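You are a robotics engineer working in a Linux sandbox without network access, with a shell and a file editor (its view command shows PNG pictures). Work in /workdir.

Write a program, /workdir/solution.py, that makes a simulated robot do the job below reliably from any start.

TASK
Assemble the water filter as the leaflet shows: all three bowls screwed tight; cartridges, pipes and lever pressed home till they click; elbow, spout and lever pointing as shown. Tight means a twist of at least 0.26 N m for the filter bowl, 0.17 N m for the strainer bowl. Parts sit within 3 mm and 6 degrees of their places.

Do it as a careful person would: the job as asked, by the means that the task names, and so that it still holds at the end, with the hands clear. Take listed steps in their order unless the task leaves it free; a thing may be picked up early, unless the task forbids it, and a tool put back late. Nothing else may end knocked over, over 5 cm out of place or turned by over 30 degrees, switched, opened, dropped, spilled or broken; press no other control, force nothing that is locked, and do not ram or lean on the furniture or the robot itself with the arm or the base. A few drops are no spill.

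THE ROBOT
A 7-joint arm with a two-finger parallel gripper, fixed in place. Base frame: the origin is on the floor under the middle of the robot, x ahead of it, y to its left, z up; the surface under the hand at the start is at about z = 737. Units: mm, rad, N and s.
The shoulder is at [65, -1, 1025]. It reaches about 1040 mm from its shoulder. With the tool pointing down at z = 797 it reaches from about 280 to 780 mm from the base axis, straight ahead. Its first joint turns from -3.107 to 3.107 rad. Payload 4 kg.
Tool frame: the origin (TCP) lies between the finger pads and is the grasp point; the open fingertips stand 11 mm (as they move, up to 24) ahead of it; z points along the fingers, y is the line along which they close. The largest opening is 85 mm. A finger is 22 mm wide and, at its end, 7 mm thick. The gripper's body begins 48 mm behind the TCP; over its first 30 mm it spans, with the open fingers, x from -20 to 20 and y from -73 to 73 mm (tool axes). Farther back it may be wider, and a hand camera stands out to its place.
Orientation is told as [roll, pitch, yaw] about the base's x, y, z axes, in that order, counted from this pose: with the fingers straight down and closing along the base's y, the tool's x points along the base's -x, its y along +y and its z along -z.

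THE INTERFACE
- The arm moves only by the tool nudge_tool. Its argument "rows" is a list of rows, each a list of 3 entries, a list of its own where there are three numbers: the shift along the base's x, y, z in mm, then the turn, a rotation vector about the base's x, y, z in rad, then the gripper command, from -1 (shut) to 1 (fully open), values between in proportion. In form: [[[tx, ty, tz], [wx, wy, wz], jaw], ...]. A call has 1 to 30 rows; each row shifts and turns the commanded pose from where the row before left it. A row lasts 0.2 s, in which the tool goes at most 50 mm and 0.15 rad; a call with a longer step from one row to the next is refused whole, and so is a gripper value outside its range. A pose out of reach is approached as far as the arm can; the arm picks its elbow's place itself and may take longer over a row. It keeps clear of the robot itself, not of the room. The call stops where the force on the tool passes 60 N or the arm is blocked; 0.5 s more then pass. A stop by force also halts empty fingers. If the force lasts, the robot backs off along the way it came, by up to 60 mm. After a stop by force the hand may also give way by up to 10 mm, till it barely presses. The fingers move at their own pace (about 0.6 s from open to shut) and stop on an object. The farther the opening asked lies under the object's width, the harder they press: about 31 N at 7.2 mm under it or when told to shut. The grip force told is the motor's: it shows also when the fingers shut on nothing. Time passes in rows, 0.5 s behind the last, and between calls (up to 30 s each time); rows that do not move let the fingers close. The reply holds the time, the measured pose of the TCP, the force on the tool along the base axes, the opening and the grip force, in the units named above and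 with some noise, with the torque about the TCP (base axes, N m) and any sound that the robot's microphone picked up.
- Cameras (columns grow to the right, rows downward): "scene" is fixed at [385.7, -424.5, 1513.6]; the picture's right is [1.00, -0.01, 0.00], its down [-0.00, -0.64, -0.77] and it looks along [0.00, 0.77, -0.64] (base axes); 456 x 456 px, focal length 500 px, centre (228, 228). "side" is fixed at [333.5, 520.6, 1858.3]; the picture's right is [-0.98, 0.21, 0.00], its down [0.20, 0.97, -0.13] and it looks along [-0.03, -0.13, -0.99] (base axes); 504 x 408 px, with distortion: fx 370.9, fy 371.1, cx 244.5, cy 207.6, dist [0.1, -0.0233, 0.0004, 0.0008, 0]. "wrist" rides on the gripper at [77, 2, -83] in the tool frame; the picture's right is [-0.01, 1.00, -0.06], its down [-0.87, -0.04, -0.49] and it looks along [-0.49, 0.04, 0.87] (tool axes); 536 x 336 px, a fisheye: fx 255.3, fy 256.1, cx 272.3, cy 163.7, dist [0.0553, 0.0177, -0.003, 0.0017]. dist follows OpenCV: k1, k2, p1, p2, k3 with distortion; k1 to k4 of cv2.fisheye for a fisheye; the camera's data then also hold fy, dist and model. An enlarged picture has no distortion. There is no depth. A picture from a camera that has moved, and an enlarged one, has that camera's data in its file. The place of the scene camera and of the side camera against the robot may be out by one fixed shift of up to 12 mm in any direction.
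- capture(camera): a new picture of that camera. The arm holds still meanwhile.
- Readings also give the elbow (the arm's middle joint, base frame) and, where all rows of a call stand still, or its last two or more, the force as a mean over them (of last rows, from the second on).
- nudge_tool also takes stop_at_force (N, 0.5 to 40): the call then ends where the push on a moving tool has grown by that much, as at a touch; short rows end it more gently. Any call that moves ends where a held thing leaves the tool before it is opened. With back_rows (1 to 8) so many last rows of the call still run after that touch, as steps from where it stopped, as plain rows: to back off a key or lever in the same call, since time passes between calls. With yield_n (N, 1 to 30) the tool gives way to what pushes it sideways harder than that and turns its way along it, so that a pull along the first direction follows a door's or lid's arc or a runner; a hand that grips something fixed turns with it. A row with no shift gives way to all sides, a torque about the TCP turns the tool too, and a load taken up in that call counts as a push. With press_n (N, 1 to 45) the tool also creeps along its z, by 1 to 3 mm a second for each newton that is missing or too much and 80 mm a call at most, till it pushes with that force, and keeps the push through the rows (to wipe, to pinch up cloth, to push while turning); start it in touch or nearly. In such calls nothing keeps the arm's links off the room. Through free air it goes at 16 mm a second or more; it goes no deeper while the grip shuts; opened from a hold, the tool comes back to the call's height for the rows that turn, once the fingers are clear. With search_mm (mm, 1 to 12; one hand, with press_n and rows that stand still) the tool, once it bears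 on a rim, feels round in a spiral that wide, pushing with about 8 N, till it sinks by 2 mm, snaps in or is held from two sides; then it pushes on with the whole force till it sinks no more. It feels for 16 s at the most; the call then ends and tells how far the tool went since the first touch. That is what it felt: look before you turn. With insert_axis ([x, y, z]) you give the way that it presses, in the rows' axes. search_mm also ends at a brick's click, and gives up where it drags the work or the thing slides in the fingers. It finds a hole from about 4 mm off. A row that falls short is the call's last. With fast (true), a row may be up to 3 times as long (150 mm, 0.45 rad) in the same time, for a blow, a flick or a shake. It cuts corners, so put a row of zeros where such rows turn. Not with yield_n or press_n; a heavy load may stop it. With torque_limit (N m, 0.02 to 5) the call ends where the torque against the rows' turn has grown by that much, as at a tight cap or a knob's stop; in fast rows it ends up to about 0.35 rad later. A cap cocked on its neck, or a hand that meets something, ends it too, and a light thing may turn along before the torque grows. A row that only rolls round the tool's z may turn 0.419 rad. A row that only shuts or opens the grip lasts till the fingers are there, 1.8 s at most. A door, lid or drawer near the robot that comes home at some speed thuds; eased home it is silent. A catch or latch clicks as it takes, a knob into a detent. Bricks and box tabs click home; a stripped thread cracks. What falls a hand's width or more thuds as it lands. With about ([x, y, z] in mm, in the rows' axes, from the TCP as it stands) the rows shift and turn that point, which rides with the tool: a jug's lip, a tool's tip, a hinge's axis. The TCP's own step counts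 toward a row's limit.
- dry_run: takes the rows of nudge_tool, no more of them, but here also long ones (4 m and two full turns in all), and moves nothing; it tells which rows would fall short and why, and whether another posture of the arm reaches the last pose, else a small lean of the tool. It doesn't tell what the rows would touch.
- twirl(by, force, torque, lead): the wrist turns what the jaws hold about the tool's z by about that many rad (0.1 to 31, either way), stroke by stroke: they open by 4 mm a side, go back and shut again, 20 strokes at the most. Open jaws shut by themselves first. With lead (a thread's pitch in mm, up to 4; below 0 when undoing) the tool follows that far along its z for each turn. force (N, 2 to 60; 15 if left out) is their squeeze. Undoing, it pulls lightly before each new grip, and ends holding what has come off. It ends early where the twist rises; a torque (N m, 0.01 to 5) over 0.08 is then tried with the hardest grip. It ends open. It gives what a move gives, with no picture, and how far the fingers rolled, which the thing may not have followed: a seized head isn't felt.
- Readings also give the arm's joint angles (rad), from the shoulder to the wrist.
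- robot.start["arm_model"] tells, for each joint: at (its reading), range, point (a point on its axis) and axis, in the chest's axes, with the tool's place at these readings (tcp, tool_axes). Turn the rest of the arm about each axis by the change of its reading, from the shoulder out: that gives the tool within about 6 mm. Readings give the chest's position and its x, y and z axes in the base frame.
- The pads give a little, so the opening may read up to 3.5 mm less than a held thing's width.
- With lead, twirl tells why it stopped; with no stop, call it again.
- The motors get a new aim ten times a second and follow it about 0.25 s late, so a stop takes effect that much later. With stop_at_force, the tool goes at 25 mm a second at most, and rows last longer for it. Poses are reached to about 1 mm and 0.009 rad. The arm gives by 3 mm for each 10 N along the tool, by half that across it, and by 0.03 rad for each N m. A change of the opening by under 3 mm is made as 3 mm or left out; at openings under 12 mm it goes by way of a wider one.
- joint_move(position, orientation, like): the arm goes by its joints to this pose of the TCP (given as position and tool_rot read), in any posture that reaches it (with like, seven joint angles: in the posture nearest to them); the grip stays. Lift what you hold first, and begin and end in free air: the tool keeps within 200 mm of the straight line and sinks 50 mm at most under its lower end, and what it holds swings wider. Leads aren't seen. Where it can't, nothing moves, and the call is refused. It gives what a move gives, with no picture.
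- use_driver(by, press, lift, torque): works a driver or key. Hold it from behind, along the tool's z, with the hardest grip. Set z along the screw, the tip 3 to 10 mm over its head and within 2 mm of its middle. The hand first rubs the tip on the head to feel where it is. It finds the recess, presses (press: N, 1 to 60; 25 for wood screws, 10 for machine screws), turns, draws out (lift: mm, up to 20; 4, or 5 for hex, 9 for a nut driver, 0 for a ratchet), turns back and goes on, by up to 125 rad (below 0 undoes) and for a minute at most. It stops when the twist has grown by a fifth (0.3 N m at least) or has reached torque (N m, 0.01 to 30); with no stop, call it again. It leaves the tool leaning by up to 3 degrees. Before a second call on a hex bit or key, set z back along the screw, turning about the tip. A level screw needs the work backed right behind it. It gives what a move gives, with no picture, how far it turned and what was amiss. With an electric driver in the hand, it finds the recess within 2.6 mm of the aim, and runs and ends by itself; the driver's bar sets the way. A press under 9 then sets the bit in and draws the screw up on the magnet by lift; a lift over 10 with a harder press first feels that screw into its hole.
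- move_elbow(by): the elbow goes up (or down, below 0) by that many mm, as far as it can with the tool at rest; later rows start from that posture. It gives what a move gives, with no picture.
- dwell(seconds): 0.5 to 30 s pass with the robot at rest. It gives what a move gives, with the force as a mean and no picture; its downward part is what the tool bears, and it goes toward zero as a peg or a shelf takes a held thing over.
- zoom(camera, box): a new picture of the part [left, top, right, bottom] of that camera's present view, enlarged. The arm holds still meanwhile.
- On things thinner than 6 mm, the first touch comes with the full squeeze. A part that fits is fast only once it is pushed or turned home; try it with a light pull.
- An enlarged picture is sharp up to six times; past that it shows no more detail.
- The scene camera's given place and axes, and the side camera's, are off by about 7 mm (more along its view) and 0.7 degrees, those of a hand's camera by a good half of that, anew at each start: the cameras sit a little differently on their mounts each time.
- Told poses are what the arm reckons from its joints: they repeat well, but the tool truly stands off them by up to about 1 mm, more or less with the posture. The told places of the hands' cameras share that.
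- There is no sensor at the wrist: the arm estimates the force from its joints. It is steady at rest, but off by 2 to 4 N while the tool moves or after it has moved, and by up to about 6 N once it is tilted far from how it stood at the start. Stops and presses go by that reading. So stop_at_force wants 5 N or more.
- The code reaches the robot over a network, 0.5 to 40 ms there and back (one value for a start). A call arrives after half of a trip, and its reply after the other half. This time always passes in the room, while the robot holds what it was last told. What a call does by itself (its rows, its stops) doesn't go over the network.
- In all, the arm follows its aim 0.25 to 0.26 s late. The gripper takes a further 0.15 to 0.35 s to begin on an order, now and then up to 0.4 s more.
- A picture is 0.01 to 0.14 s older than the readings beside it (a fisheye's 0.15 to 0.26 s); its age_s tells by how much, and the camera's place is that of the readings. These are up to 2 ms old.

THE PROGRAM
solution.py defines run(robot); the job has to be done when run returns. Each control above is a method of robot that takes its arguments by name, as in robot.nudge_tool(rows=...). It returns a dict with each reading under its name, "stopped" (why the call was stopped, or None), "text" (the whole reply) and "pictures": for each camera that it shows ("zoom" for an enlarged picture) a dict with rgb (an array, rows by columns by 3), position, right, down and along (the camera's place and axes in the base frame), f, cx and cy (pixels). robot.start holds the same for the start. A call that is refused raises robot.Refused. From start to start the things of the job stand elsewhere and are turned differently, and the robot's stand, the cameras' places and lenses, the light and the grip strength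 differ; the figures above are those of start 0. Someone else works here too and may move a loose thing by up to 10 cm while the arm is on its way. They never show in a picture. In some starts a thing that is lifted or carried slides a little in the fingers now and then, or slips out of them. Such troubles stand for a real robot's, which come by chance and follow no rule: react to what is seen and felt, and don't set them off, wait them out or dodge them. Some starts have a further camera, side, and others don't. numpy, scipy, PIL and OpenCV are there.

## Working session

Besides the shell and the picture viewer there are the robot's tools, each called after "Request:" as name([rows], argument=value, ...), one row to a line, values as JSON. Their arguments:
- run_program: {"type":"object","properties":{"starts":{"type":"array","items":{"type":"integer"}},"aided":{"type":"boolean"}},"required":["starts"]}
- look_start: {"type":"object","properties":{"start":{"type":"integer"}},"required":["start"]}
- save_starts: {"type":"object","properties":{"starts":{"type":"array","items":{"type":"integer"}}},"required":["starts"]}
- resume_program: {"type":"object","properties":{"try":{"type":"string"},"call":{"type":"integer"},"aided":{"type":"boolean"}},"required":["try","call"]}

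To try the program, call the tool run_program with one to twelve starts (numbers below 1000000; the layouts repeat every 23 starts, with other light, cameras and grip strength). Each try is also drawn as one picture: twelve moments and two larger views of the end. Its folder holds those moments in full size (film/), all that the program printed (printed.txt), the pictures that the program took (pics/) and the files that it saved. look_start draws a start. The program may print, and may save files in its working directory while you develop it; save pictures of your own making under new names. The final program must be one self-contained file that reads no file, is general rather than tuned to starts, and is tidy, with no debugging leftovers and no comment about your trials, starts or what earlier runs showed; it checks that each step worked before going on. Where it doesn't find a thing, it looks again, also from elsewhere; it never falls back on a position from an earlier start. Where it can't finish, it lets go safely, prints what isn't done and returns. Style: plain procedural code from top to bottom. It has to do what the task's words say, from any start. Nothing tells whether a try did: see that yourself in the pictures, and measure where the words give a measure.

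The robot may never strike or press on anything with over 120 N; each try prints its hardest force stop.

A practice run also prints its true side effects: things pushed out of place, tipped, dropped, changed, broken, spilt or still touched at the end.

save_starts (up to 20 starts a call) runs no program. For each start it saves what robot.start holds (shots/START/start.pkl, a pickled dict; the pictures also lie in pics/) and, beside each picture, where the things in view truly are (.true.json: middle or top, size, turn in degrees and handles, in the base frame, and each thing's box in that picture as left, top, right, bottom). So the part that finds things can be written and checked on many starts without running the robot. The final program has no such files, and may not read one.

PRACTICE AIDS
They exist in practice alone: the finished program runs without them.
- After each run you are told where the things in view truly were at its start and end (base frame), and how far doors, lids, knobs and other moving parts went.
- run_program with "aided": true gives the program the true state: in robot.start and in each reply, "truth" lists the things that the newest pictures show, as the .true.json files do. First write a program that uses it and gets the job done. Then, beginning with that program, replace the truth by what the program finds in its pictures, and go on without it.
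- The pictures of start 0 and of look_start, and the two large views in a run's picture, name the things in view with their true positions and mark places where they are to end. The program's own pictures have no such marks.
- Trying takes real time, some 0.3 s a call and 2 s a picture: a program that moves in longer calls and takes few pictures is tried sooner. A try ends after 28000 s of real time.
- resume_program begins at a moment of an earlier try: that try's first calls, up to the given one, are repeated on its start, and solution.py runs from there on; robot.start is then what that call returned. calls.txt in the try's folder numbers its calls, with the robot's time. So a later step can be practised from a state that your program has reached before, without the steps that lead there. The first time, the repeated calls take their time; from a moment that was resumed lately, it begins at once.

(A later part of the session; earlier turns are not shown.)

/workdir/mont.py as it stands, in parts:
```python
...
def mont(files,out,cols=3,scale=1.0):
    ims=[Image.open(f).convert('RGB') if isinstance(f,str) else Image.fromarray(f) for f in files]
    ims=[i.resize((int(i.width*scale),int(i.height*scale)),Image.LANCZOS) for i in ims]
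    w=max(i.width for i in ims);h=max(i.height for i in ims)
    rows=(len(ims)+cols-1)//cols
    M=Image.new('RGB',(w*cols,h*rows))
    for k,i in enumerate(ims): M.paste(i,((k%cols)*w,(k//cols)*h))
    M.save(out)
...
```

Request:
run_program(starts=[104,105,106,107,108,109,110,111,112,113,114,115])

```text
start 104: the program ran to its end; ended at 1875 s after 827 calls; force stops 0; side effects: none; picture: runs/037_start104/film.png
truly, at the start (base frame, mm): filter manifold middle [498.0, 262.0, 773.0], turned -53.0 degrees; seal ring middle [259.0, 474.0, 765.0], turned -76.0 degrees; seal ring middle [281.0, 389.0, 765.0], turned -76.0 degrees; strainer gauze middle [604.0, 85.0, 768.0], turned 137.0 degrees; white cartridge middle [296.0, 285.0, 763.0], turned -16.0 degrees; black cartridge middle [411.0, 184.0, 763.0], turned -33.0 degrees; filter bowl middle [373.0, 515.0, 773.0], turned 141.0 degrees; filter bowl middle [393.0, 668.0, 773.0], turned -69.0 degrees; strainer bowl middle [677.0, -35.0, 765.0], turned -132.0 degrees; link pipe middle [703.0, 37.0, 781.0], turned 132.0 degrees; inlet elbow middle [536.0, 32.0, 754.0], turned -20.0 degrees; curved spout middle [776.0, 47.0, 825.0], turned -48.0 degrees; tap lever middle [654.0, -119.0, 757.0], turned 62.0 degrees; leaflet middle [646.0, 360.0, 871.0], turned -52.0 degrees; seal rest middle [270.0, 432.0, 755.0], turned -76.0 degrees
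truly, at the end (base frame, mm): filter manifold middle [497.0, 262.0, 773.0], turned -53.0 degrees; seal ring middle [508.0, 283.0, 780.0], turned -66.0 degrees; seal ring middle [554.0, 222.0, 780.0], turned -70.0 degrees; strainer gauze middle [465.0, 340.0, 799.0], turned 129.0 degrees; white cartridge middle [507.0, 283.0, 823.0], turned -68.0 degrees; black cartridge middle [553.0, 222.0, 823.0], turned -69.0 degrees; filter bowl middle [507.0, 283.0, 834.0], turned 1.0 degrees; filter bowl middle [553.0, 222.0, 834.0], turned -60.0 degrees; strainer bowl middle [465.0, 340.0, 805.0], turned -114.0 degrees; link pipe middle [481.0, 216.0, 809.0], turned 126.0 degrees; inlet elbow middle [390.0, 349.0, 805.0], turned -54.0 degrees; curved spout middle [616.0, 156.0, 853.0], turned -54.0 degrees; tap lever middle [534.0, 141.0, 794.0], turned -52.0 degrees; pipe rack middle [755.0, 21.0, 758.0], turned -48.0 degrees; leaflet middle [646.0, 360.0, 871.0], turned -52.0 degrees
The water filter is assembled.

start 105: the program ran to its end; ended at 1924 s after 847 calls; force stops 0; side effects: none; picture: runs/037_start105/film.png
truly, at the start (base frame, mm): filter manifold middle [580.0, 220.0, 772.0], turned -52.0 degrees; seal ring middle [247.0, 443.0, 762.0], turned -45.0 degrees; seal ring middle [316.0, 375.0, 762.0], turned -45.0 degrees; strainer gauze middle [664.0, -44.0, 768.0], turned 165.0 degrees; white cartridge middle [376.0, 301.0, 762.0], turned 35.0 degrees; black cartridge middle [431.0, 204.0, 762.0], turned -125.0 degrees; filter bowl middle [483.0, 544.0, 773.0], turned 127.0 degrees; filter bowl middle [332.0, 543.0, 773.0], turned 143.0 degrees; strainer bowl middle [908.0, -93.0, 765.0], turned 114.0 degrees; link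 pipe middle [723.0, 6.0, 781.0], turned 132.0 degrees; inlet elbow middle [893.0, 76.0, 753.0], turned 144.0 degrees; curved spout middle [797.0, 16.0, 825.0], turned -48.0 degrees; tap lever middle [752.0, -152.0, 757.0], turned -138.0 degrees
truly, at the end (base frame, mm): filter manifold middle [580.0, 222.0, 772.0], turned -54.0 degrees; seal ring middle [590.0, 244.0, 780.0], turned -53.0 degrees; seal ring middle [636.0, 180.0, 780.0], turned -53.0 degrees; strainer gauze middle [549.0, 302.0, 799.0], turned 171.0 degrees; white cartridge middle [591.0, 244.0, 824.0], turned -70.0 degrees; black cartridge middle [636.0, 180.0, 824.0], turned -84.0 degrees; filter bowl middle [636.0, 180.0, 834.0], turned 129.0 degrees; filter bowl middle [591.0, 244.0, 834.0], turned -22.0 degrees; strainer bowl middle [549.0, 302.0, 805.0], turned -126.0 degrees; link pipe middle [563.0, 176.0, 809.0], turned 126.0 degrees; inlet elbow middle [474.0, 312.0, 805.0], turned -54.0 degrees; curved spout middle [699.0, 112.0, 854.0], turned -55.0 degrees; tap lever middle [615.0, 99.0, 794.0], turned -55.0 degrees; pipe rack middle [775.0, -10.0, 757.0], turned -48.0 degrees; leaflet middle [714.0, 348.0, 877.0], turned -49.0 degrees
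The water filter is assembled.

start 106: the program ran to its end; ended at 1856 s after 828 calls; force stops 0; side effects: none; picture: runs/037_start106/film.png
truly, at the start (base frame, mm): filter manifold middle [356.0, 292.0, 760.0], turned 140.0 degrees; seal ring middle [60.0, 451.0, 751.0], turned -43.0 degrees; seal ring middle [122.0, 393.0, 751.0], turned -43.0 degrees; strainer gauze middle [464.0, 122.0, 756.0], turned 97.0 degrees; white cartridge middle [69.0, 575.0, 750.0], turned 173.0 degrees; black cartridge middle [102.0, 704.0, 750.0], turned 133.0 degrees; filter bowl middle [198.0, 502.0, 761.0], turned 129.0 degrees; filter bowl middle [240.0, 613.0, 761.0], turned 104.0 degrees; strainer bowl middle [526.0, 134.0, 753.0], turned 104.0 degrees; link pipe middle [641.0, 178.0, 769.0], turned 123.0 degrees; inlet elbow middle [619.0, 79.0, 741.0], turned -179.0 degrees; curved spout middle [717.0, 176.0, 814.0], turned -57.0 degrees; tap lever middle [453.0, 62.0, 745.0], turned 60.0 degrees; seal rest middle [91.0, 422.0, 742.0], turned -43.0 degrees; leaflet middle [485.0, 433.0, 861.0], turned -39.0 degrees
truly, at the end (base frame, mm): filter manifold middle [361.0, 284.0, 760.0], turned 140.0 degrees; seal ring middle [357.0, 260.0, 769.0], turned -67.0 degrees; seal ring middle [296.0, 310.0, 769.0], turned -52.0 degrees; strainer gauze middle [413.0, 214.0, 788.0], turned 58.0 degrees; white cartridge middle [357.0, 260.0, 813.0], turned -69.0 degrees; black cartridge middle [296.0, 310.0, 813.0], turned -174.0 degrees; filter bowl middle [296.0, 310.0, 823.0], turned -161.0 degrees; filter bowl middle [357.0, 260.0, 823.0], turned -56.0 degrees; strainer bowl middle [413.0, 214.0, 794.0], turned -177.0 degrees; link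 pipe middle [366.0, 333.0, 798.0], turned -40.0 degrees; inlet elbow middle [489.0, 223.0, 794.0], turned 140.0 degrees; curved spout middle [217.0, 360.0, 843.0], turned 140.0 degrees; tap lever middle [296.0, 395.0, 783.0], turned 140.0 degrees; seal rest middle [91.0, 422.0, 742.0], turned -43.0 degrees; leaflet middle [485.0, 433.0, 861.0], turned -39.0 degrees; burner cap middle [-118.0, 585.0, 742.0], turned -46.0 degrees
The water filter is assembled.

start 107: the program ran to its end; ended at 2120 s after 965 calls; force stops 0; side effects: none; picture: runs/037_start107/film.png
truly, at the start (base frame, mm): filter manifold middle [526.0, 255.0, 760.0], turned -42.0 degrees; seal ring middle [168.0, 440.0, 749.0], turned -26.0 degrees; seal ring middle [249.0, 401.0, 749.0], turned -26.0 degrees; strainer gauze middle [419.0, 212.0, 755.0], turned -133.0 degrees; white cartridge middle [257.0, 504.0, 749.0], turned -55.0 degrees; black cartridge middle [321.0, 286.0, 749.0], turned 107.0 degrees; filter bowl middle [349.0, 512.0, 760.0], turned 149.0 degrees; filter bowl middle [371.0, 639.0, 760.0], turned -16.0 degrees; strainer bowl middle [608.0, 22.0, 751.0], turned -1.0 degrees; link pipe middle [793.0, 130.0, 769.0], turned 133.0 degrees; inlet elbow middle [754.0, -13.0, 739.0], turned 108.0 degrees; curved spout middle [874.0, 142.0, 817.0], turned -47.0 degrees; tap lever middle [670.0, -61.0, 743.0], turned -67.0 degrees; leaflet middle [643.0, 388.0, 869.0], turned -42.0 degrees; seal rest middle [209.0, 421.0, 739.0], turned -26.0 degrees
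truly, at the end (base frame, mm): filter manifold middle [526.0, 255.0, 760.0], turned -41.0 degrees; seal ring middle [596.0, 224.0, 768.0], turned -21.0 degrees; seal ring middle [532.0, 280.0, 768.0], turned -21.0 degrees; strainer gauze middle [473.0, 333.0, 789.0], turned -115.0 degrees; white cartridge middle [532.0, 281.0, 816.0], turned 105.0 degrees; black cartridge middle [596.0, 225.0, 816.0], turned -70.0 degrees; filter bowl middle [596.0, 225.0, 827.0], turned 10.0 degrees; filter bowl middle [532.0, 281.0, 827.0], turned -153.0 degrees; strainer bowl middle [473.0, 332.0, 796.0], turned 107.0 degrees; link pipe middle [519.0, 202.0, 800.0], turned 139.0 degrees; inlet elbow middle [390.0, 325.0, 796.0], turned -42.0 degrees; curved spout middle [680.0, 168.0, 849.0], turned -40.0 degrees; tap lever middle [593.0, 133.0, 784.0], turned -42.0 degrees; leaflet middle [643.0, 388.0, 869.0], turned -42.0 degrees; pipe rack middle [850.0, 112.0, 743.0], turned -47.0 degrees
The water filter is assembled.

start 108: the program ran to its end; ended at 1958 s after 856 calls; force stops 0; side effects: none; picture: runs/037_start108/film.png
truly, at the start (base frame, mm): filter manifold middle [467.0, 258.0, 773.0], turned 151.0 degrees; seal ring middle [108.0, 474.0, 761.0], turned -49.0 degrees; seal ring middle [170.0, 401.0, 761.0], turned -49.0 degrees; strainer gauze middle [632.0, 33.0, 768.0], turned 29.0 degrees; white cartridge middle [166.0, 531.0, 763.0], turned -60.0 degrees; black cartridge middle [250.0, 435.0, 763.0], turned -56.0 degrees; filter bowl middle [270.0, 562.0, 774.0], turned -41.0 degrees; filter bowl middle [324.0, 706.0, 774.0], turned -23.0 degrees; strainer bowl middle [818.0, 266.0, 765.0], turned -44.0 degrees; link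 pipe middle [679.0, 128.0, 783.0], turned 156.0 degrees; inlet elbow middle [693.0, -6.0, 752.0], turned -20.0 degrees; curved spout middle [747.0, 170.0, 830.0], turned -24.0 degrees; tap lever middle [779.0, -68.0, 757.0], turned -37.0 degrees
truly, at the end (base frame, mm): filter manifold middle [467.0, 258.0, 773.0], turned 151.0 degrees; seal ring middle [393.0, 273.0, 782.0], turned -48.0 degrees; seal ring middle [466.0, 232.0, 782.0], turned -63.0 degrees; strainer gauze middle [534.0, 195.0, 802.0], turned 75.0 degrees; white cartridge middle [467.0, 233.0, 829.0], turned -89.0 degrees; black cartridge middle [393.0, 273.0, 829.0], turned 152.0 degrees; filter bowl middle [467.0, 233.0, 840.0], turned -161.0 degrees; filter bowl middle [393.0, 273.0, 840.0], turned 61.0 degrees; strainer bowl middle [534.0, 195.0, 809.0], turned 41.0 degrees; link pipe middle [462.0, 311.0, 813.0], turned -29.0 degrees; inlet elbow middle [612.0, 220.0, 809.0], turned 150.0 degrees; curved spout middle [301.0, 310.0, 861.0], turned 151.0 degrees; tap lever middle [377.0, 362.0, 797.0], turned 150.0 degrees; seal rest middle [139.0, 438.0, 752.0], turned -49.0 degrees; leaflet middle [554.0, 460.0, 878.0], turned -38.0 degrees
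The water filter is assembled.

start 109: the program ran to its end; ended at 1879 s after 830 calls; force stops 0; side effects: none; picture: runs/037_start109/film.png
truly, at the start (base frame, mm): filter manifold middle [390.0, 307.0, 762.0], turned -45.0 degrees; seal ring middle [52.0, 493.0, 752.0], turned -48.0 degrees; seal ring middle [113.0, 425.0, 752.0], turned -48.0 degrees; strainer gauze middle [373.0, 162.0, 758.0], turned 3.0 degrees; white cartridge middle [120.0, 540.0, 752.0], turned -31.0 degrees; black cartridge middle [219.0, 485.0, 752.0], turned -31.0 degrees; filter bowl middle [230.0, 698.0, 763.0], turned -121.0 degrees; filter bowl middle [62.0, 617.0, 763.0], turned -167.0 degrees; strainer bowl middle [558.0, 20.0, 755.0], turned 121.0 degrees; link pipe middle [694.0, 238.0, 771.0], turned 91.0 degrees; inlet elbow middle [539.0, 138.0, 743.0], turned -141.0 degrees; curved spout middle [755.0, 198.0, 814.0], turned -89.0 degrees; tap lever middle [609.0, 86.0, 747.0], turned -48.0 degrees; seal rest middle [82.0, 459.0, 744.0], turned -48.0 degrees; leaflet middle [473.0, 478.0, 863.0], turned -43.0 degrees; burner cap middle [-90.0, 601.0, 744.0], turned -48.0 degrees
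truly, at the end (base frame, mm): filter manifold middle [390.0, 307.0, 762.0], turned -45.0 degrees; seal ring middle [397.0, 329.0, 770.0], turned -50.0 degrees; seal ring middle [451.0, 274.0, 770.0], turned -49.0 degrees; strainer gauze middle [348.0, 380.0, 789.0], turned 78.0 degrees; white cartridge middle [397.0, 329.0, 812.0], turned 15.0 degrees; black cartridge middle [451.0, 275.0, 812.0], turned -76.0 degrees; filter bowl middle [451.0, 275.0, 823.0], turned -41.0 degrees; filter bowl middle [397.0, 329.0, 823.0], turned 153.0 degrees; strainer bowl middle [348.0, 379.0, 794.0], turned -170.0 degrees; link pipe middle [381.0, 259.0, 798.0], turned 135.0 degrees; inlet elbow middle [273.0, 377.0, 794.0], turned -44.0 degrees; curved spout middle [522.0, 219.0, 842.0], turned -46.0 degrees; tap lever middle [443.0, 193.0, 784.0], turned -45.0 degrees; pipe rack middle [722.0, 192.0, 747.0], turned -89.0 degrees; leaflet middle [473.0, 478.0, 863.0], turned -43.0 degrees
The water filter is assembled.

start 110: the program ran to its end; ended at 1839 s after 845 calls; force stops 1, the hardest at 60 N; side effects: none; picture: runs/037_start110/film.png
truly, at the start (base frame, mm): filter manifold middle [423.0, 221.0, 762.0], turned -35.0 degrees; seal ring middle [116.0, 381.0, 754.0], turned -45.0 degrees; seal ring middle [182.0, 314.0, 754.0], turned -45.0 degrees; strainer gauze middle [774.0, -66.0, 758.0], turned 110.0 degrees; white cartridge middle [166.0, 450.0, 753.0], turned -21.0 degrees; black cartridge middle [307.0, 446.0, 753.0], turned 69.0 degrees; filter bowl middle [332.0, 588.0, 763.0], turned -8.0 degrees; filter bowl middle [195.0, 560.0, 763.0], turned -3.0 degrees; strainer bowl middle [624.0, -28.0, 755.0], turned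 -159.0 degrees; link pipe middle [769.0, 82.0, 771.0], turned 141.0 degrees; inlet elbow middle [661.0, -116.0, 743.0], turned 38.0 degrees; curved spout middle [840.0, 105.0, 815.0], turned -39.0 degrees; tap lever middle [443.0, 74.0, 747.0], turned -143.0 degrees; leaflet middle [563.0, 370.0, 865.0], turned -42.0 degrees; seal rest middle [149.0, 348.0, 745.0], turned -45.0 degrees
truly, at the end (base frame, mm): filter manifold middle [423.0, 221.0, 762.0], turned -35.0 degrees; seal ring middle [426.0, 245.0, 770.0], turned -65.0 degrees; seal ring middle [490.0, 200.0, 770.0], turned -47.0 degrees; strainer gauze middle [367.0, 286.0, 790.0], turned 90.0 degrees; white cartridge middle [426.0, 245.0, 814.0], turned 115.0 degrees; black cartridge middle [490.0, 200.0, 814.0], turned -49.0 degrees; filter bowl middle [426.0, 245.0, 824.0], turned 65.0 degrees; filter bowl middle [490.0, 200.0, 824.0], turned -152.0 degrees; strainer bowl middle [367.0, 286.0, 795.0], turned 166.0 degrees; link pipe middle [422.0, 171.0, 799.0], turned 145.0 degrees; inlet elbow middle [292.0, 270.0, 795.0], turned -34.0 degrees; curved spout middle [571.0, 157.0, 844.0], turned -35.0 degrees; tap lever middle [497.0, 116.0, 784.0], turned -34.0 degrees; leaflet middle [563.0, 370.0, 865.0], turned -42.0 degrees; pipe rack middle [825.0, 74.0, 748.0], turned -39.0 degrees
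The water filter is assembled.

start 111: the program ran to its end; ended at 2050 s after 868 calls; force stops 0; side effects: none; picture: runs/037_start111/film.png
truly, at the start (base frame, mm): filter manifold middle [452.0, 301.0, 764.0], turned -46.0 degrees; seal ring middle [177.0, 476.0, 751.0], turned -44.0 degrees; seal ring middle [241.0, 415.0, 751.0], turned -44.0 degrees; strainer gauze middle [463.0, 134.0, 759.0], turned -100.0 degrees; white cartridge middle [130.0, 571.0, 753.0], turned -172.0 degrees; black cartridge middle [317.0, 500.0, 753.0], turned 2.0 degrees; filter bowl middle [375.0, 634.0, 764.0], turned -149.0 degrees; filter bowl middle [282.0, 683.0, 764.0], turned 42.0 degrees; strainer bowl middle [388.0, 187.0, 755.0], turned 88.0 degrees; link pipe middle [674.0, 109.0, 774.0], turned 133.0 degrees; inlet elbow middle [614.0, 77.0, 742.0], turned -146.0 degrees; curved spout middle [756.0, 123.0, 823.0], turned -47.0 degrees; tap lever middle [791.0, 265.0, 746.0], turned -38.0 degrees; pipe rack middle [734.0, 92.0, 747.0], turned -47.0 degrees; leaflet middle [593.0, 414.0, 863.0], turned -47.0 degrees
truly, at the end (base frame, mm): filter manifold middle [452.0, 302.0, 764.0], turned -46.0 degrees; seal ring middle [461.0, 327.0, 773.0], turned -45.0 degrees; seal ring middle [521.0, 264.0, 773.0], turned -44.0 degrees; strainer gauze middle [405.0, 386.0, 794.0], turned -11.0 degrees; white cartridge middle [460.0, 328.0, 821.0], turned 134.0 degrees; black cartridge middle [521.0, 265.0, 821.0], turned -77.0 degrees; filter bowl middle [460.0, 328.0, 833.0], turned -21.0 degrees; filter bowl middle [521.0, 265.0, 833.0], turned 117.0 degrees; strainer bowl middle [405.0, 385.0, 800.0], turned -139.0 degrees; link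 pipe middle [441.0, 248.0, 805.0], turned 134.0 degrees; inlet elbow middle [320.0, 385.0, 800.0], turned -46.0 degrees; curved spout middle [601.0, 200.0, 855.0], turned -46.0 degrees; tap lever middle [510.0, 172.0, 788.0], turned -47.0 degrees; pipe rack middle [733.0, 92.0, 747.0], turned -47.0 degrees; leaflet middle [593.0, 414.0, 863.0], turned -47.0 degrees
The water filter is assembled.

start 112: the program ran to its end; ended at 2131 s after 899 calls; force stops 0; side effects: none; picture: runs/037_start112/film.png
truly, at the start (base frame, mm): filter manifold middle [467.0, 364.0, 761.0], turned -48.0 degrees; seal ring middle [149.0, 589.0, 750.0], turned -54.0 degrees; seal ring middle [199.0, 520.0, 750.0], turned -54.0 degrees; strainer gauze middle [350.0, 294.0, 756.0], turned 5.0 degrees; white cartridge middle [372.0, 706.0, 750.0], turned -145.0 degrees; black cartridge middle [247.0, 614.0, 750.0], turned -179.0 degrees; filter bowl middle [157.0, 709.0, 762.0], turned 38.0 degrees; filter bowl middle [277.0, 803.0, 762.0], turned 85.0 degrees; strainer bowl middle [574.0, 146.0, 753.0], turned -19.0 degrees; link pipe middle [675.0, 154.0, 771.0], turned 127.0 degrees; inlet elbow middle [805.0, 276.0, 740.0], turned -126.0 degrees; curved spout middle [756.0, 159.0, 818.0], turned -53.0 degrees; tap lever middle [545.0, 79.0, 744.0], turned -110.0 degrees; pipe rack middle [731.0, 132.0, 745.0], turned -53.0 degrees
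truly, at the end (base frame, mm): filter manifold middle [467.0, 365.0, 761.0], turned -48.0 degrees; seal ring middle [533.0, 325.0, 770.0], turned -60.0 degrees; seal ring middle [477.0, 388.0, 770.0], turned -59.0 degrees; strainer gauze middle [425.0, 447.0, 790.0], turned 1.0 degrees; white cartridge middle [476.0, 389.0, 817.0], turned 168.0 degrees; black cartridge middle [532.0, 326.0, 817.0], turned -108.0 degrees; filter bowl middle [532.0, 326.0, 828.0], turned 128.0 degrees; filter bowl middle [476.0, 389.0, 828.0], turned -156.0 degrees; strainer bowl middle [425.0, 447.0, 797.0], turned -84.0 degrees; link pipe middle [454.0, 313.0, 801.0], turned 132.0 degrees; inlet elbow middle [342.0, 449.0, 797.0], turned -48.0 degrees; curved spout middle [608.0, 260.0, 849.0], turned -48.0 degrees; tap lever middle [518.0, 236.0, 785.0], turned -49.0 degrees; pipe rack middle [730.0, 131.0, 745.0], turned -52.0 degrees; leaflet middle [598.0, 482.0, 870.0], turned -48.0 degrees
The water filter is assembled.

start 113: the program ran to its end; ended at 1797 s after 800 calls; force stops 0; side effects: none; picture: runs/037_start113/film.png
truly, at the start (base frame, mm): filter manifold middle [395.0, 264.0, 773.0], turned -45.0 degrees; seal ring middle [106.0, 439.0, 761.0], turned -54.0 degrees; seal ring middle [161.0, 364.0, 761.0], turned -54.0 degrees; strainer gauze middle [555.0, 0.0, 768.0], turned -34.0 degrees; white cartridge middle [29.0, 582.0, 761.0], turned -76.0 degrees; black cartridge middle [189.0, 677.0, 761.0], turned -149.0 degrees; filter bowl middle [204.0, 476.0, 773.0], turned 138.0 degrees; filter bowl middle [272.0, 589.0, 773.0], turned 111.0 degrees; strainer bowl middle [502.0, 37.0, 764.0], turned -126.0 degrees; link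 pipe middle [620.0, 135.0, 783.0], turned 119.0 degrees; inlet elbow middle [742.0, 236.0, 751.0], turned -92.0 degrees; curved spout middle [704.0, 128.0, 832.0], turned -61.0 degrees; tap lever middle [346.0, 150.0, 755.0], turned -97.0 degrees; leaflet middle [517.0, 425.0, 877.0], turned -42.0 degrees; pipe rack middle [675.0, 104.0, 756.0], turned -61.0 degrees; seal rest middle [133.0, 402.0, 752.0], turned -54.0 degrees
truly, at the end (base frame, mm): filter manifold middle [396.0, 264.0, 773.0], turned -45.0 degrees; seal ring middle [404.0, 290.0, 782.0], turned -55.0 degrees; seal ring middle [466.0, 226.0, 782.0], turned -53.0 degrees; strainer gauze middle [347.0, 347.0, 803.0], turned 85.0 degrees; white cartridge middle [403.0, 290.0, 831.0], turned 134.0 degrees; black cartridge middle [465.0, 227.0, 831.0], turned -76.0 degrees; filter bowl middle [403.0, 290.0, 842.0], turned -129.0 degrees; filter bowl middle [465.0, 227.0, 842.0], turned -115.0 degrees; strainer bowl middle [347.0, 347.0, 810.0], turned -17.0 degrees; link pipe middle [385.0, 209.0, 814.0], turned 135.0 degrees; inlet elbow middle [261.0, 345.0, 810.0], turned -45.0 degrees; curved spout middle [547.0, 163.0, 864.0], turned -46.0 degrees; tap lever middle [456.0, 133.0, 797.0], turned -43.0 degrees; pipe rack middle [674.0, 103.0, 756.0], turned -61.0 degrees; leaflet middle [517.0, 425.0, 877.0], turned -42.0 degrees
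The water filter is assembled.

start 114: the program ran to its end; ended at 1816 s after 828 calls; force stops 0; side effects: none; picture: runs/037_start114/film.png
truly, at the start (base frame, mm): filter manifold middle [517.0, 296.0, 757.0], turned -45.0 degrees; seal ring middle [227.0, 453.0, 748.0], turned -59.0 degrees; seal ring middle [277.0, 371.0, 748.0], turned -59.0 degrees; strainer gauze middle [399.0, 247.0, 753.0], turned -83.0 degrees; white cartridge middle [267.0, 596.0, 747.0], turned 108.0 degrees; black cartridge middle [80.0, 534.0, 747.0], turned -31.0 degrees; filter bowl middle [437.0, 654.0, 758.0], turned -160.0 degrees; filter bowl middle [360.0, 513.0, 758.0], turned 40.0 degrees; strainer bowl middle [577.0, 92.0, 749.0], turned -42.0 degrees; link pipe middle [742.0, 98.0, 767.0], turned 139.0 degrees; inlet elbow middle [754.0, -29.0, 737.0], turned -118.0 degrees; curved spout middle [817.0, 119.0, 813.0], turned -41.0 degrees; tap lever middle [701.0, 24.0, 741.0], turned 124.0 degrees; yellow tray middle [741.0, -375.0, 746.0], turned -47.0 degrees; pipe rack middle [799.0, 89.0, 742.0], turned -41.0 degrees
truly, at the end (base frame, mm): filter manifold middle [520.0, 297.0, 757.0], turned -47.0 degrees; seal ring middle [529.0, 320.0, 766.0], turned -60.0 degrees; seal ring middle [585.0, 260.0, 766.0], turned -60.0 degrees; strainer gauze middle [477.0, 376.0, 786.0], turned 50.0 degrees; white cartridge middle [528.0, 321.0, 811.0], turned 133.0 degrees; black cartridge middle [585.0, 261.0, 812.0], turned -122.0 degrees; filter bowl middle [585.0, 261.0, 822.0], turned -57.0 degrees; filter bowl middle [528.0, 321.0, 822.0], turned 169.0 degrees; strainer bowl middle [477.0, 375.0, 792.0], turned 159.0 degrees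; link pipe middle [509.0, 246.0, 796.0], turned 133.0 degrees; inlet elbow middle [397.0, 376.0, 792.0], turned -48.0 degrees; curved spout middle [659.0, 198.0, 843.0], turned -48.0 degrees; tap lever middle [573.0, 173.0, 781.0], turned -47.0 degrees; pipe rack middle [799.0, 89.0, 742.0], turned -41.0 degrees; leaflet middle [642.0, 420.0, 868.0], turned -45.0 degrees
The water filter is assembled.

start 115: the program ran to its end; ended at 1903 s after 868 calls; force stops 0; side effects: none; picture: runs/037_start115/film.png
truly, at the start (base frame, mm): filter manifold middle [311.0, 361.0, 764.0], turned 136.0 degrees; seal ring middle [-32.0, 541.0, 753.0], turned -27.0 degrees; seal ring middle [50.0, 498.0, 753.0], turned -27.0 degrees; strainer gauze middle [279.0, 254.0, 759.0], turned 8.0 degrees; white cartridge middle [117.0, 375.0, 754.0], turned -73.0 degrees; black cartridge middle [137.0, 548.0, 754.0], turned -146.0 degrees; filter bowl middle [171.0, 783.0, 765.0], turned 118.0 degrees; filter bowl middle [68.0, 700.0, 765.0], turned 1.0 degrees; strainer bowl middle [353.0, 152.0, 756.0], turned -77.0 degrees; link pipe middle [482.0, 188.0, 773.0], turned 123.0 degrees; inlet elbow middle [657.0, 74.0, 744.0], turned -159.0 degrees; curved spout middle [561.0, 186.0, 820.0], turned -57.0 degrees; tap lever middle [719.0, 301.0, 748.0], turned 53.0 degrees; seal rest middle [9.0, 520.0, 744.0], turned -27.0 degrees; burner cap middle [-211.0, 603.0, 744.0], turned 8.0 degrees; flame ring middle [-280.0, 561.0, 744.0], turned -32.0 degrees
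truly, at the end (base frame, mm): filter manifold middle [310.0, 361.0, 764.0], turned 135.0 degrees; seal ring middle [245.0, 394.0, 772.0], turned -27.0 degrees; seal ring middle [304.0, 337.0, 772.0], turned -27.0 degrees; strainer gauze middle [357.0, 283.0, 793.0], turned 8.0 degrees; white cartridge middle [303.0, 337.0, 818.0], turned 136.0 degrees; black cartridge middle [245.0, 395.0, 819.0], turned -164.0 degrees; filter bowl middle [245.0, 395.0, 829.0], turned 66.0 degrees; filter bowl middle [303.0, 337.0, 829.0], turned 167.0 degrees; strainer bowl middle [357.0, 284.0, 799.0], turned 179.0 degrees; link pipe middle [320.0, 413.0, 803.0], turned 135.0 degrees; inlet elbow middle [438.0, 286.0, 799.0], turned 135.0 degrees; curved spout middle [167.0, 454.0, 850.0], turned 136.0 degrees; tap lever middle [253.0, 483.0, 787.0], turned 133.0 degrees; seal rest middle [9.0, 520.0, 744.0], turned -27.0 degrees; leaflet middle [454.0, 506.0, 862.0], turned -44.0 degrees
The water filter is assembled.
```

```bash
cd /workdir; cmp solution.py runs/037_start104/solution.py && echo same; ls runs/037_start104 runs/037_start104/film | head -30; sed -n '200,206p' runs/037_start104/calls.txt | cut -c1-260; for w in snap thud left slip stopped; do echo $w $(grep -c -i $w runs/037_start1*/calls.txt | sed 's/.*://'); done; ls runs/037_start104/pics | tail -8; cat mont.py | head -20
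```

```text
same
runs/037_start104:
calls.txt
film
film.png
pics
printed.txt
solution.py

runs/037_start104/film:
00_0s.png
01_42s.png
02_136s.png
03_222s.png
04_317s.png
05_449s.png
06_640s.png
07_889s.png
08_1166s.png
09_1437s.png
10_1680s.png
11_1875s.png
200 428.9 s joint_move
201 431.0 s nudge_tool
202 433.2 s nudge_tool
203 435.2 s nudge_tool
204 436.2 s dwell
205 436.3 s zoom
206 436.3 s zoom
snap 0 0 0 0 0 0 0 0 0 0 0 0
thud 0 0 0 0 0 0 0 0 0 0 0 0
left 0 0 0 0 0 0 0 0 0 0 0 0
slip 0 0 0 0 0 0 0 0 0 0 0 0
stopped 0 0 0 0 0 0 0 0 0 0 0 0
877_zoom.json
877_zoom.png
880_zoom.json
880_zoom.png
881_zoom.json
881_zoom.png
882_zoom.json
882_zoom.png
import sys
from PIL import Image
def mont(files,out,cols=3,scale=1.0):
    ims=[Image.open(f).convert('RGB') if isinstance(f,str) else Image.fromarray(f) for f in files]
    ims=[i.resize((int(i.width*scale),int(i.height*scale)),Image.LANCZOS) for i in ims]
    w=max(i.width for i in ims);h=max(i.height for i in ims)
    rows=(len(ims)+cols-1)//cols
    M=Image.new('RGB',(w*cols,h*rows))
    for k,i in enumerate(ims): M.paste(i,((k%cols)*w,(k//cols)*h))
    M.save(out)
if __name__=='__main__':
    mont(sys.argv[4:],sys.argv[1],int(sys.argv[2]),float(sys.argv[3]))
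```

```bash
cd /workdir && python - <<'E'
import glob
from mont import mont
for r in ('036','037'):
    out={}
    for d in sorted(glob.glob(f'runs/{r}_start*')):
        c=[l.split() for l in open(d+'/calls.txt') if l[0].isdigit()]
        out[d.split('start')[1]]=[b[0] for a,b in zip(c,c[1:]) if a[3]=='zoom' and b[3]=='dwell' and float(b[1])-float(a[1])>3]
    print(r,{k:v for k,v in out.items() if v})
mont([sorted(glob.glob(d+'/pics/*.png'),key=lambda f:int(f.split('/')[-1].split('_')[0]))[-1] for d in sorted(glob.glob('runs/037_start*'))],'tmp/b.png',4,0.6)
mont([glob.glob(d+'/film/11_*.png')[0] for d in sorted(glob.glob('runs/037_start*'))],'tmp/a.png',4,1.0)
E
```

```text
036 {'102': ['85'], '96': ['171'], '97': ['77']}
037 {'104': ['123', '172']}
```

View /workdir/tmp/a.png

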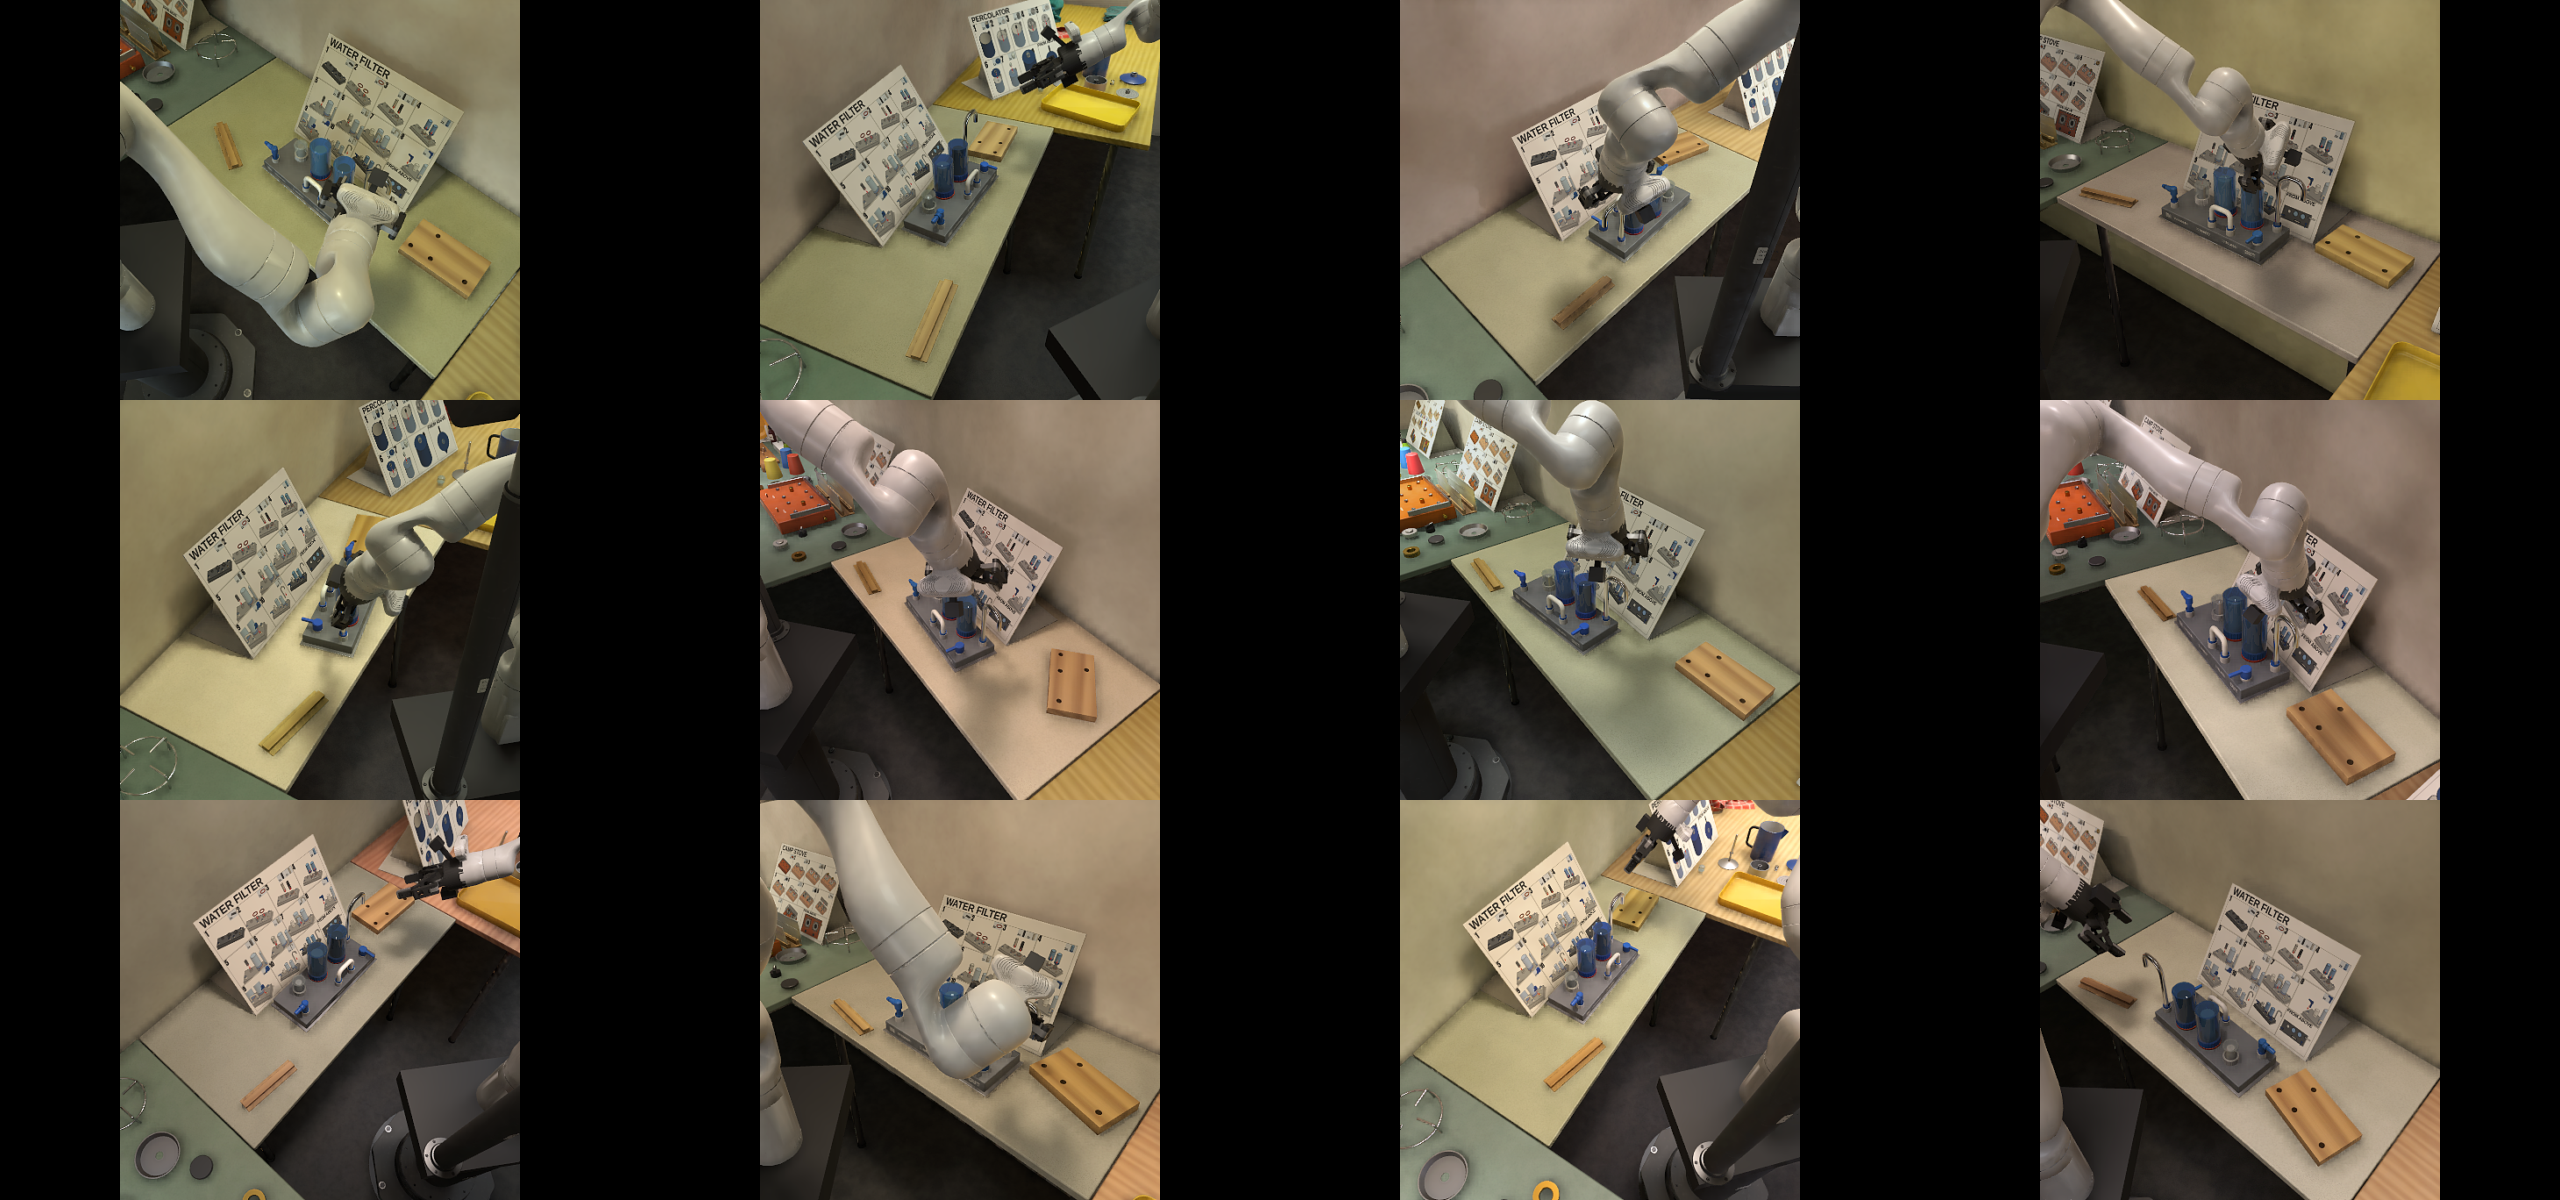

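```bash
cd /workdir && python - <<'E'
import glob
from mont import mont
from PIL import Image, ImageDraw
import numpy as np
ims=[]
for r in ('036','037'):
    out={}
    for d in sorted(glob.glob(f'runs/{r}_start*')):
        c=[l.split() for l in open(d+'/calls.txt') if l[0].isdigit()]
        v=[(b[0],b[1]) for a,b in zip(c,c[1:]) if a[3] in('zoom','dwell') and b[3]=='dwell' and float(b[1])-float(a[1])>3]
        if v: out[d.split('start')[1]]=v
        if r=='037':
            pics=sorted(glob.glob(d+'/pics/*_zoom.png'),key=lambda f:int(f.split('/')[-1].split('_')[0]))
            zooms=[int(x[0]) for x in c if x[3]=='zoom']
            for n,_ in v:
                print(d,len(pics),len(zooms))
                k=sum(z<int(n) for z in zooms)+len(pics)-len(zooms)
                for j in (k-1,k,k+1):
                    im=Image.open(pics[j]).convert('RGB').resize((280,280)); ImageDraw.Draw(im).text((4,4),d[-3:]+' '+n,fill=(255,255,0)); ims.append(np.array(im))
    print(r,out)
mont(ims,'tmp/a.png',6)
E
```

```text
036 {'102': [('85', '207.9'), ('259', '527.5'), ('750', '1658.0')], '94': [('407', '887.1')], '95': [('654', '1552.5')], '96': [('171', '360.4')], '97': [('77', '203.9')]}
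runs/037_start104 228 228
runs/037_start104 228 228
runs/037_start115 231 231
037 {'104': [('123', '275.5'), ('172', '362.0')], '115': [('337', '743.9')]}
```

View /workdir/tmp/a.png

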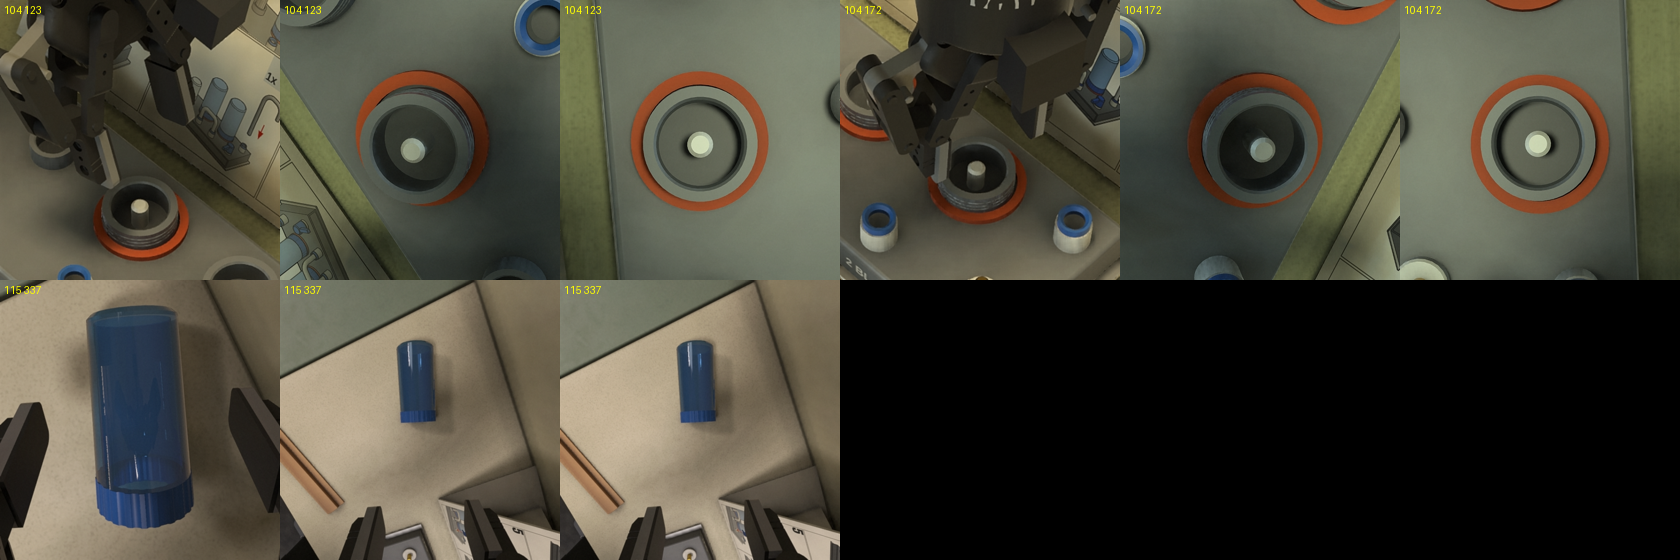

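```bash
cd /workdir && ls -la && wc solution.py && python3 -m py_compile solution.py && echo compiled && grep -nE "open\(|pickle|np\.load|imwrite|imread|truth|\.save\(" solution.py; grep -nE "^import|^from" solution.py; ls -d */ | head -30
```

```text
total 200
drwxr-xr-x  10 agent agent   4096 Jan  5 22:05 .
drwxr-xr-x  22 root  root    4096 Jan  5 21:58 ..
drwxr-xr-x   2 agent agent   4096 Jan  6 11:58 __pycache__
-rw-r--r--   1 agent agent   1126 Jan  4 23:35 base.py
-rwxr-xr-x   1 agent agent    152 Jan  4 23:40 build.sh
drwxr-xr-x   2 agent agent   4096 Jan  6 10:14 dev
-rw-r--r--   1 agent agent    266 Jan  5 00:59 ed.py
-rwxr-xr-x   1 agent agent    791 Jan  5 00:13 lg.sh
-rw-r--r--   1 agent agent    570 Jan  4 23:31 mont.py
-rw-r--r--   1 agent agent    874 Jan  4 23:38 ortho0.py
drwxr-xr-x   2 agent agent   4096 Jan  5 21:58 pics
-rwxr-xr-x   1 agent agent    452 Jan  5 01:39 resume.sh
drwxr-xr-x 162 agent agent   4096 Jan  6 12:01 runs
drwxr-xr-x  24 agent agent   4096 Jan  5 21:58 shots
-rw-r--r--   1 agent agent 115463 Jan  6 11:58 solution.py
drwxr-xr-x   2 agent agent   4096 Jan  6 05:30 src
drwxr-xr-x   3 agent agent   4096 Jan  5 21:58 start0
-rw-r--r--   1 agent agent    997 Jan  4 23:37 t1.py
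drwxr-xr-x  11 agent agent   4096 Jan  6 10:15 tmp
  2256  15275 115463 solution.py
compiled
6:from types import SimpleNamespace as Record
8:import cv2
9:import numpy as np
10:from scipy import ndimage
11:from scipy.optimize import least_squares
12:from scipy.sparse.csgraph import dijkstra
13:from scipy.spatial.transform import Rotation
__pycache__/
dev/
pics/
runs/
shots/
src/
start0/
tmp/
```

```bash
cd /workdir && grep -nE "#" solution.py | head -150; echo ...; grep -nE "print\(" solution.py | head -50
```

```text
18:ROOM = 22.0  # the gap that the hand keeps on its way
21:# ---------------------------------------------------------------- geometry
147:# ---------------------------------------------------------------- the arm's model
149:MAST = np.array([-70.0, 165.0])  # on the robot's base, beside the shoulder
242:# ---------------------------------------------------------------- moving the arm
425:# ---------------------------------------------------------------- the cameras
521:# ---------------------------------------------------------------- edges and outlines
588:# ---------------------------------------------------------------- the manifold and the room
823:# ---------------------------------------------------------------- the shapes of the kit
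824:#
825:# A part's frame has its origin under the part's foot and z up, as it sits on the manifold.
826:# A piece of a part has solids, sharp edges (point, tangent) and round flanks (point on the axis, axis, radius).
827:# A bent pipe is a chain of rods, with a kink (point, axis before, axis after, radius) between each two.
942:# ---------------------------------------------------------------- finding parts
945:WAYS = 8  # edges are sorted into so many directions
946:ON_TABLE = (10, 10, 0.6, 0.008, 0.008, 0.3)  # how freely a part at rest may shift and turn in a fit
1182:# ---------------------------------------------------------------- keeping track of the parts
1184:PIPES = {"link pipe": pose((-50, -30, 4)), "curved spout": pose((-40.5, 35, 4), turn(Y * 0.025))}  # in the rack
1185:ARCHES = {"link pipe": np.array([0, 0, 35]), "curved spout": np.array([32, 0, 117])}  # what shows of them standing
1186:FLAT = (3, 3, 0.05, 0.001, 0.001, 0.05)  # the freedom of a thing that only slides on the table
1187:NEAR_BY = lattice((-9, 10, 3), (-9, 10, 3), (0, 1))  # the shifts at which a thing is sought round its last place
1188:SEEN = 0.45  # the least share of its outline by which a thing counts as seen
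1189:SURE = 0.62  # the share at which there is no need to look elsewhere
1415:# ---------------------------------------------------------------- choosing grips
1653:# ---------------------------------------------------------------- taking and leaving parts
1655:SQUEEZE = {"seal ring": 2.2, "strainer gauze": 5.0}  # mm under the width
1656:FIRM = 9.0  # the same for rigid parts
1657:HUBBED = ("inlet elbow", "tap lever")  # held by a round hub, which may turn between the pads
1850:# ---------------------------------------------------------------- the leaflet's steps
...
2251:        print("The robot refused a call:", refusal)
2256:    print("Not done: " + ", ".join(faults) if faults else "The water filter is assembled.")
```

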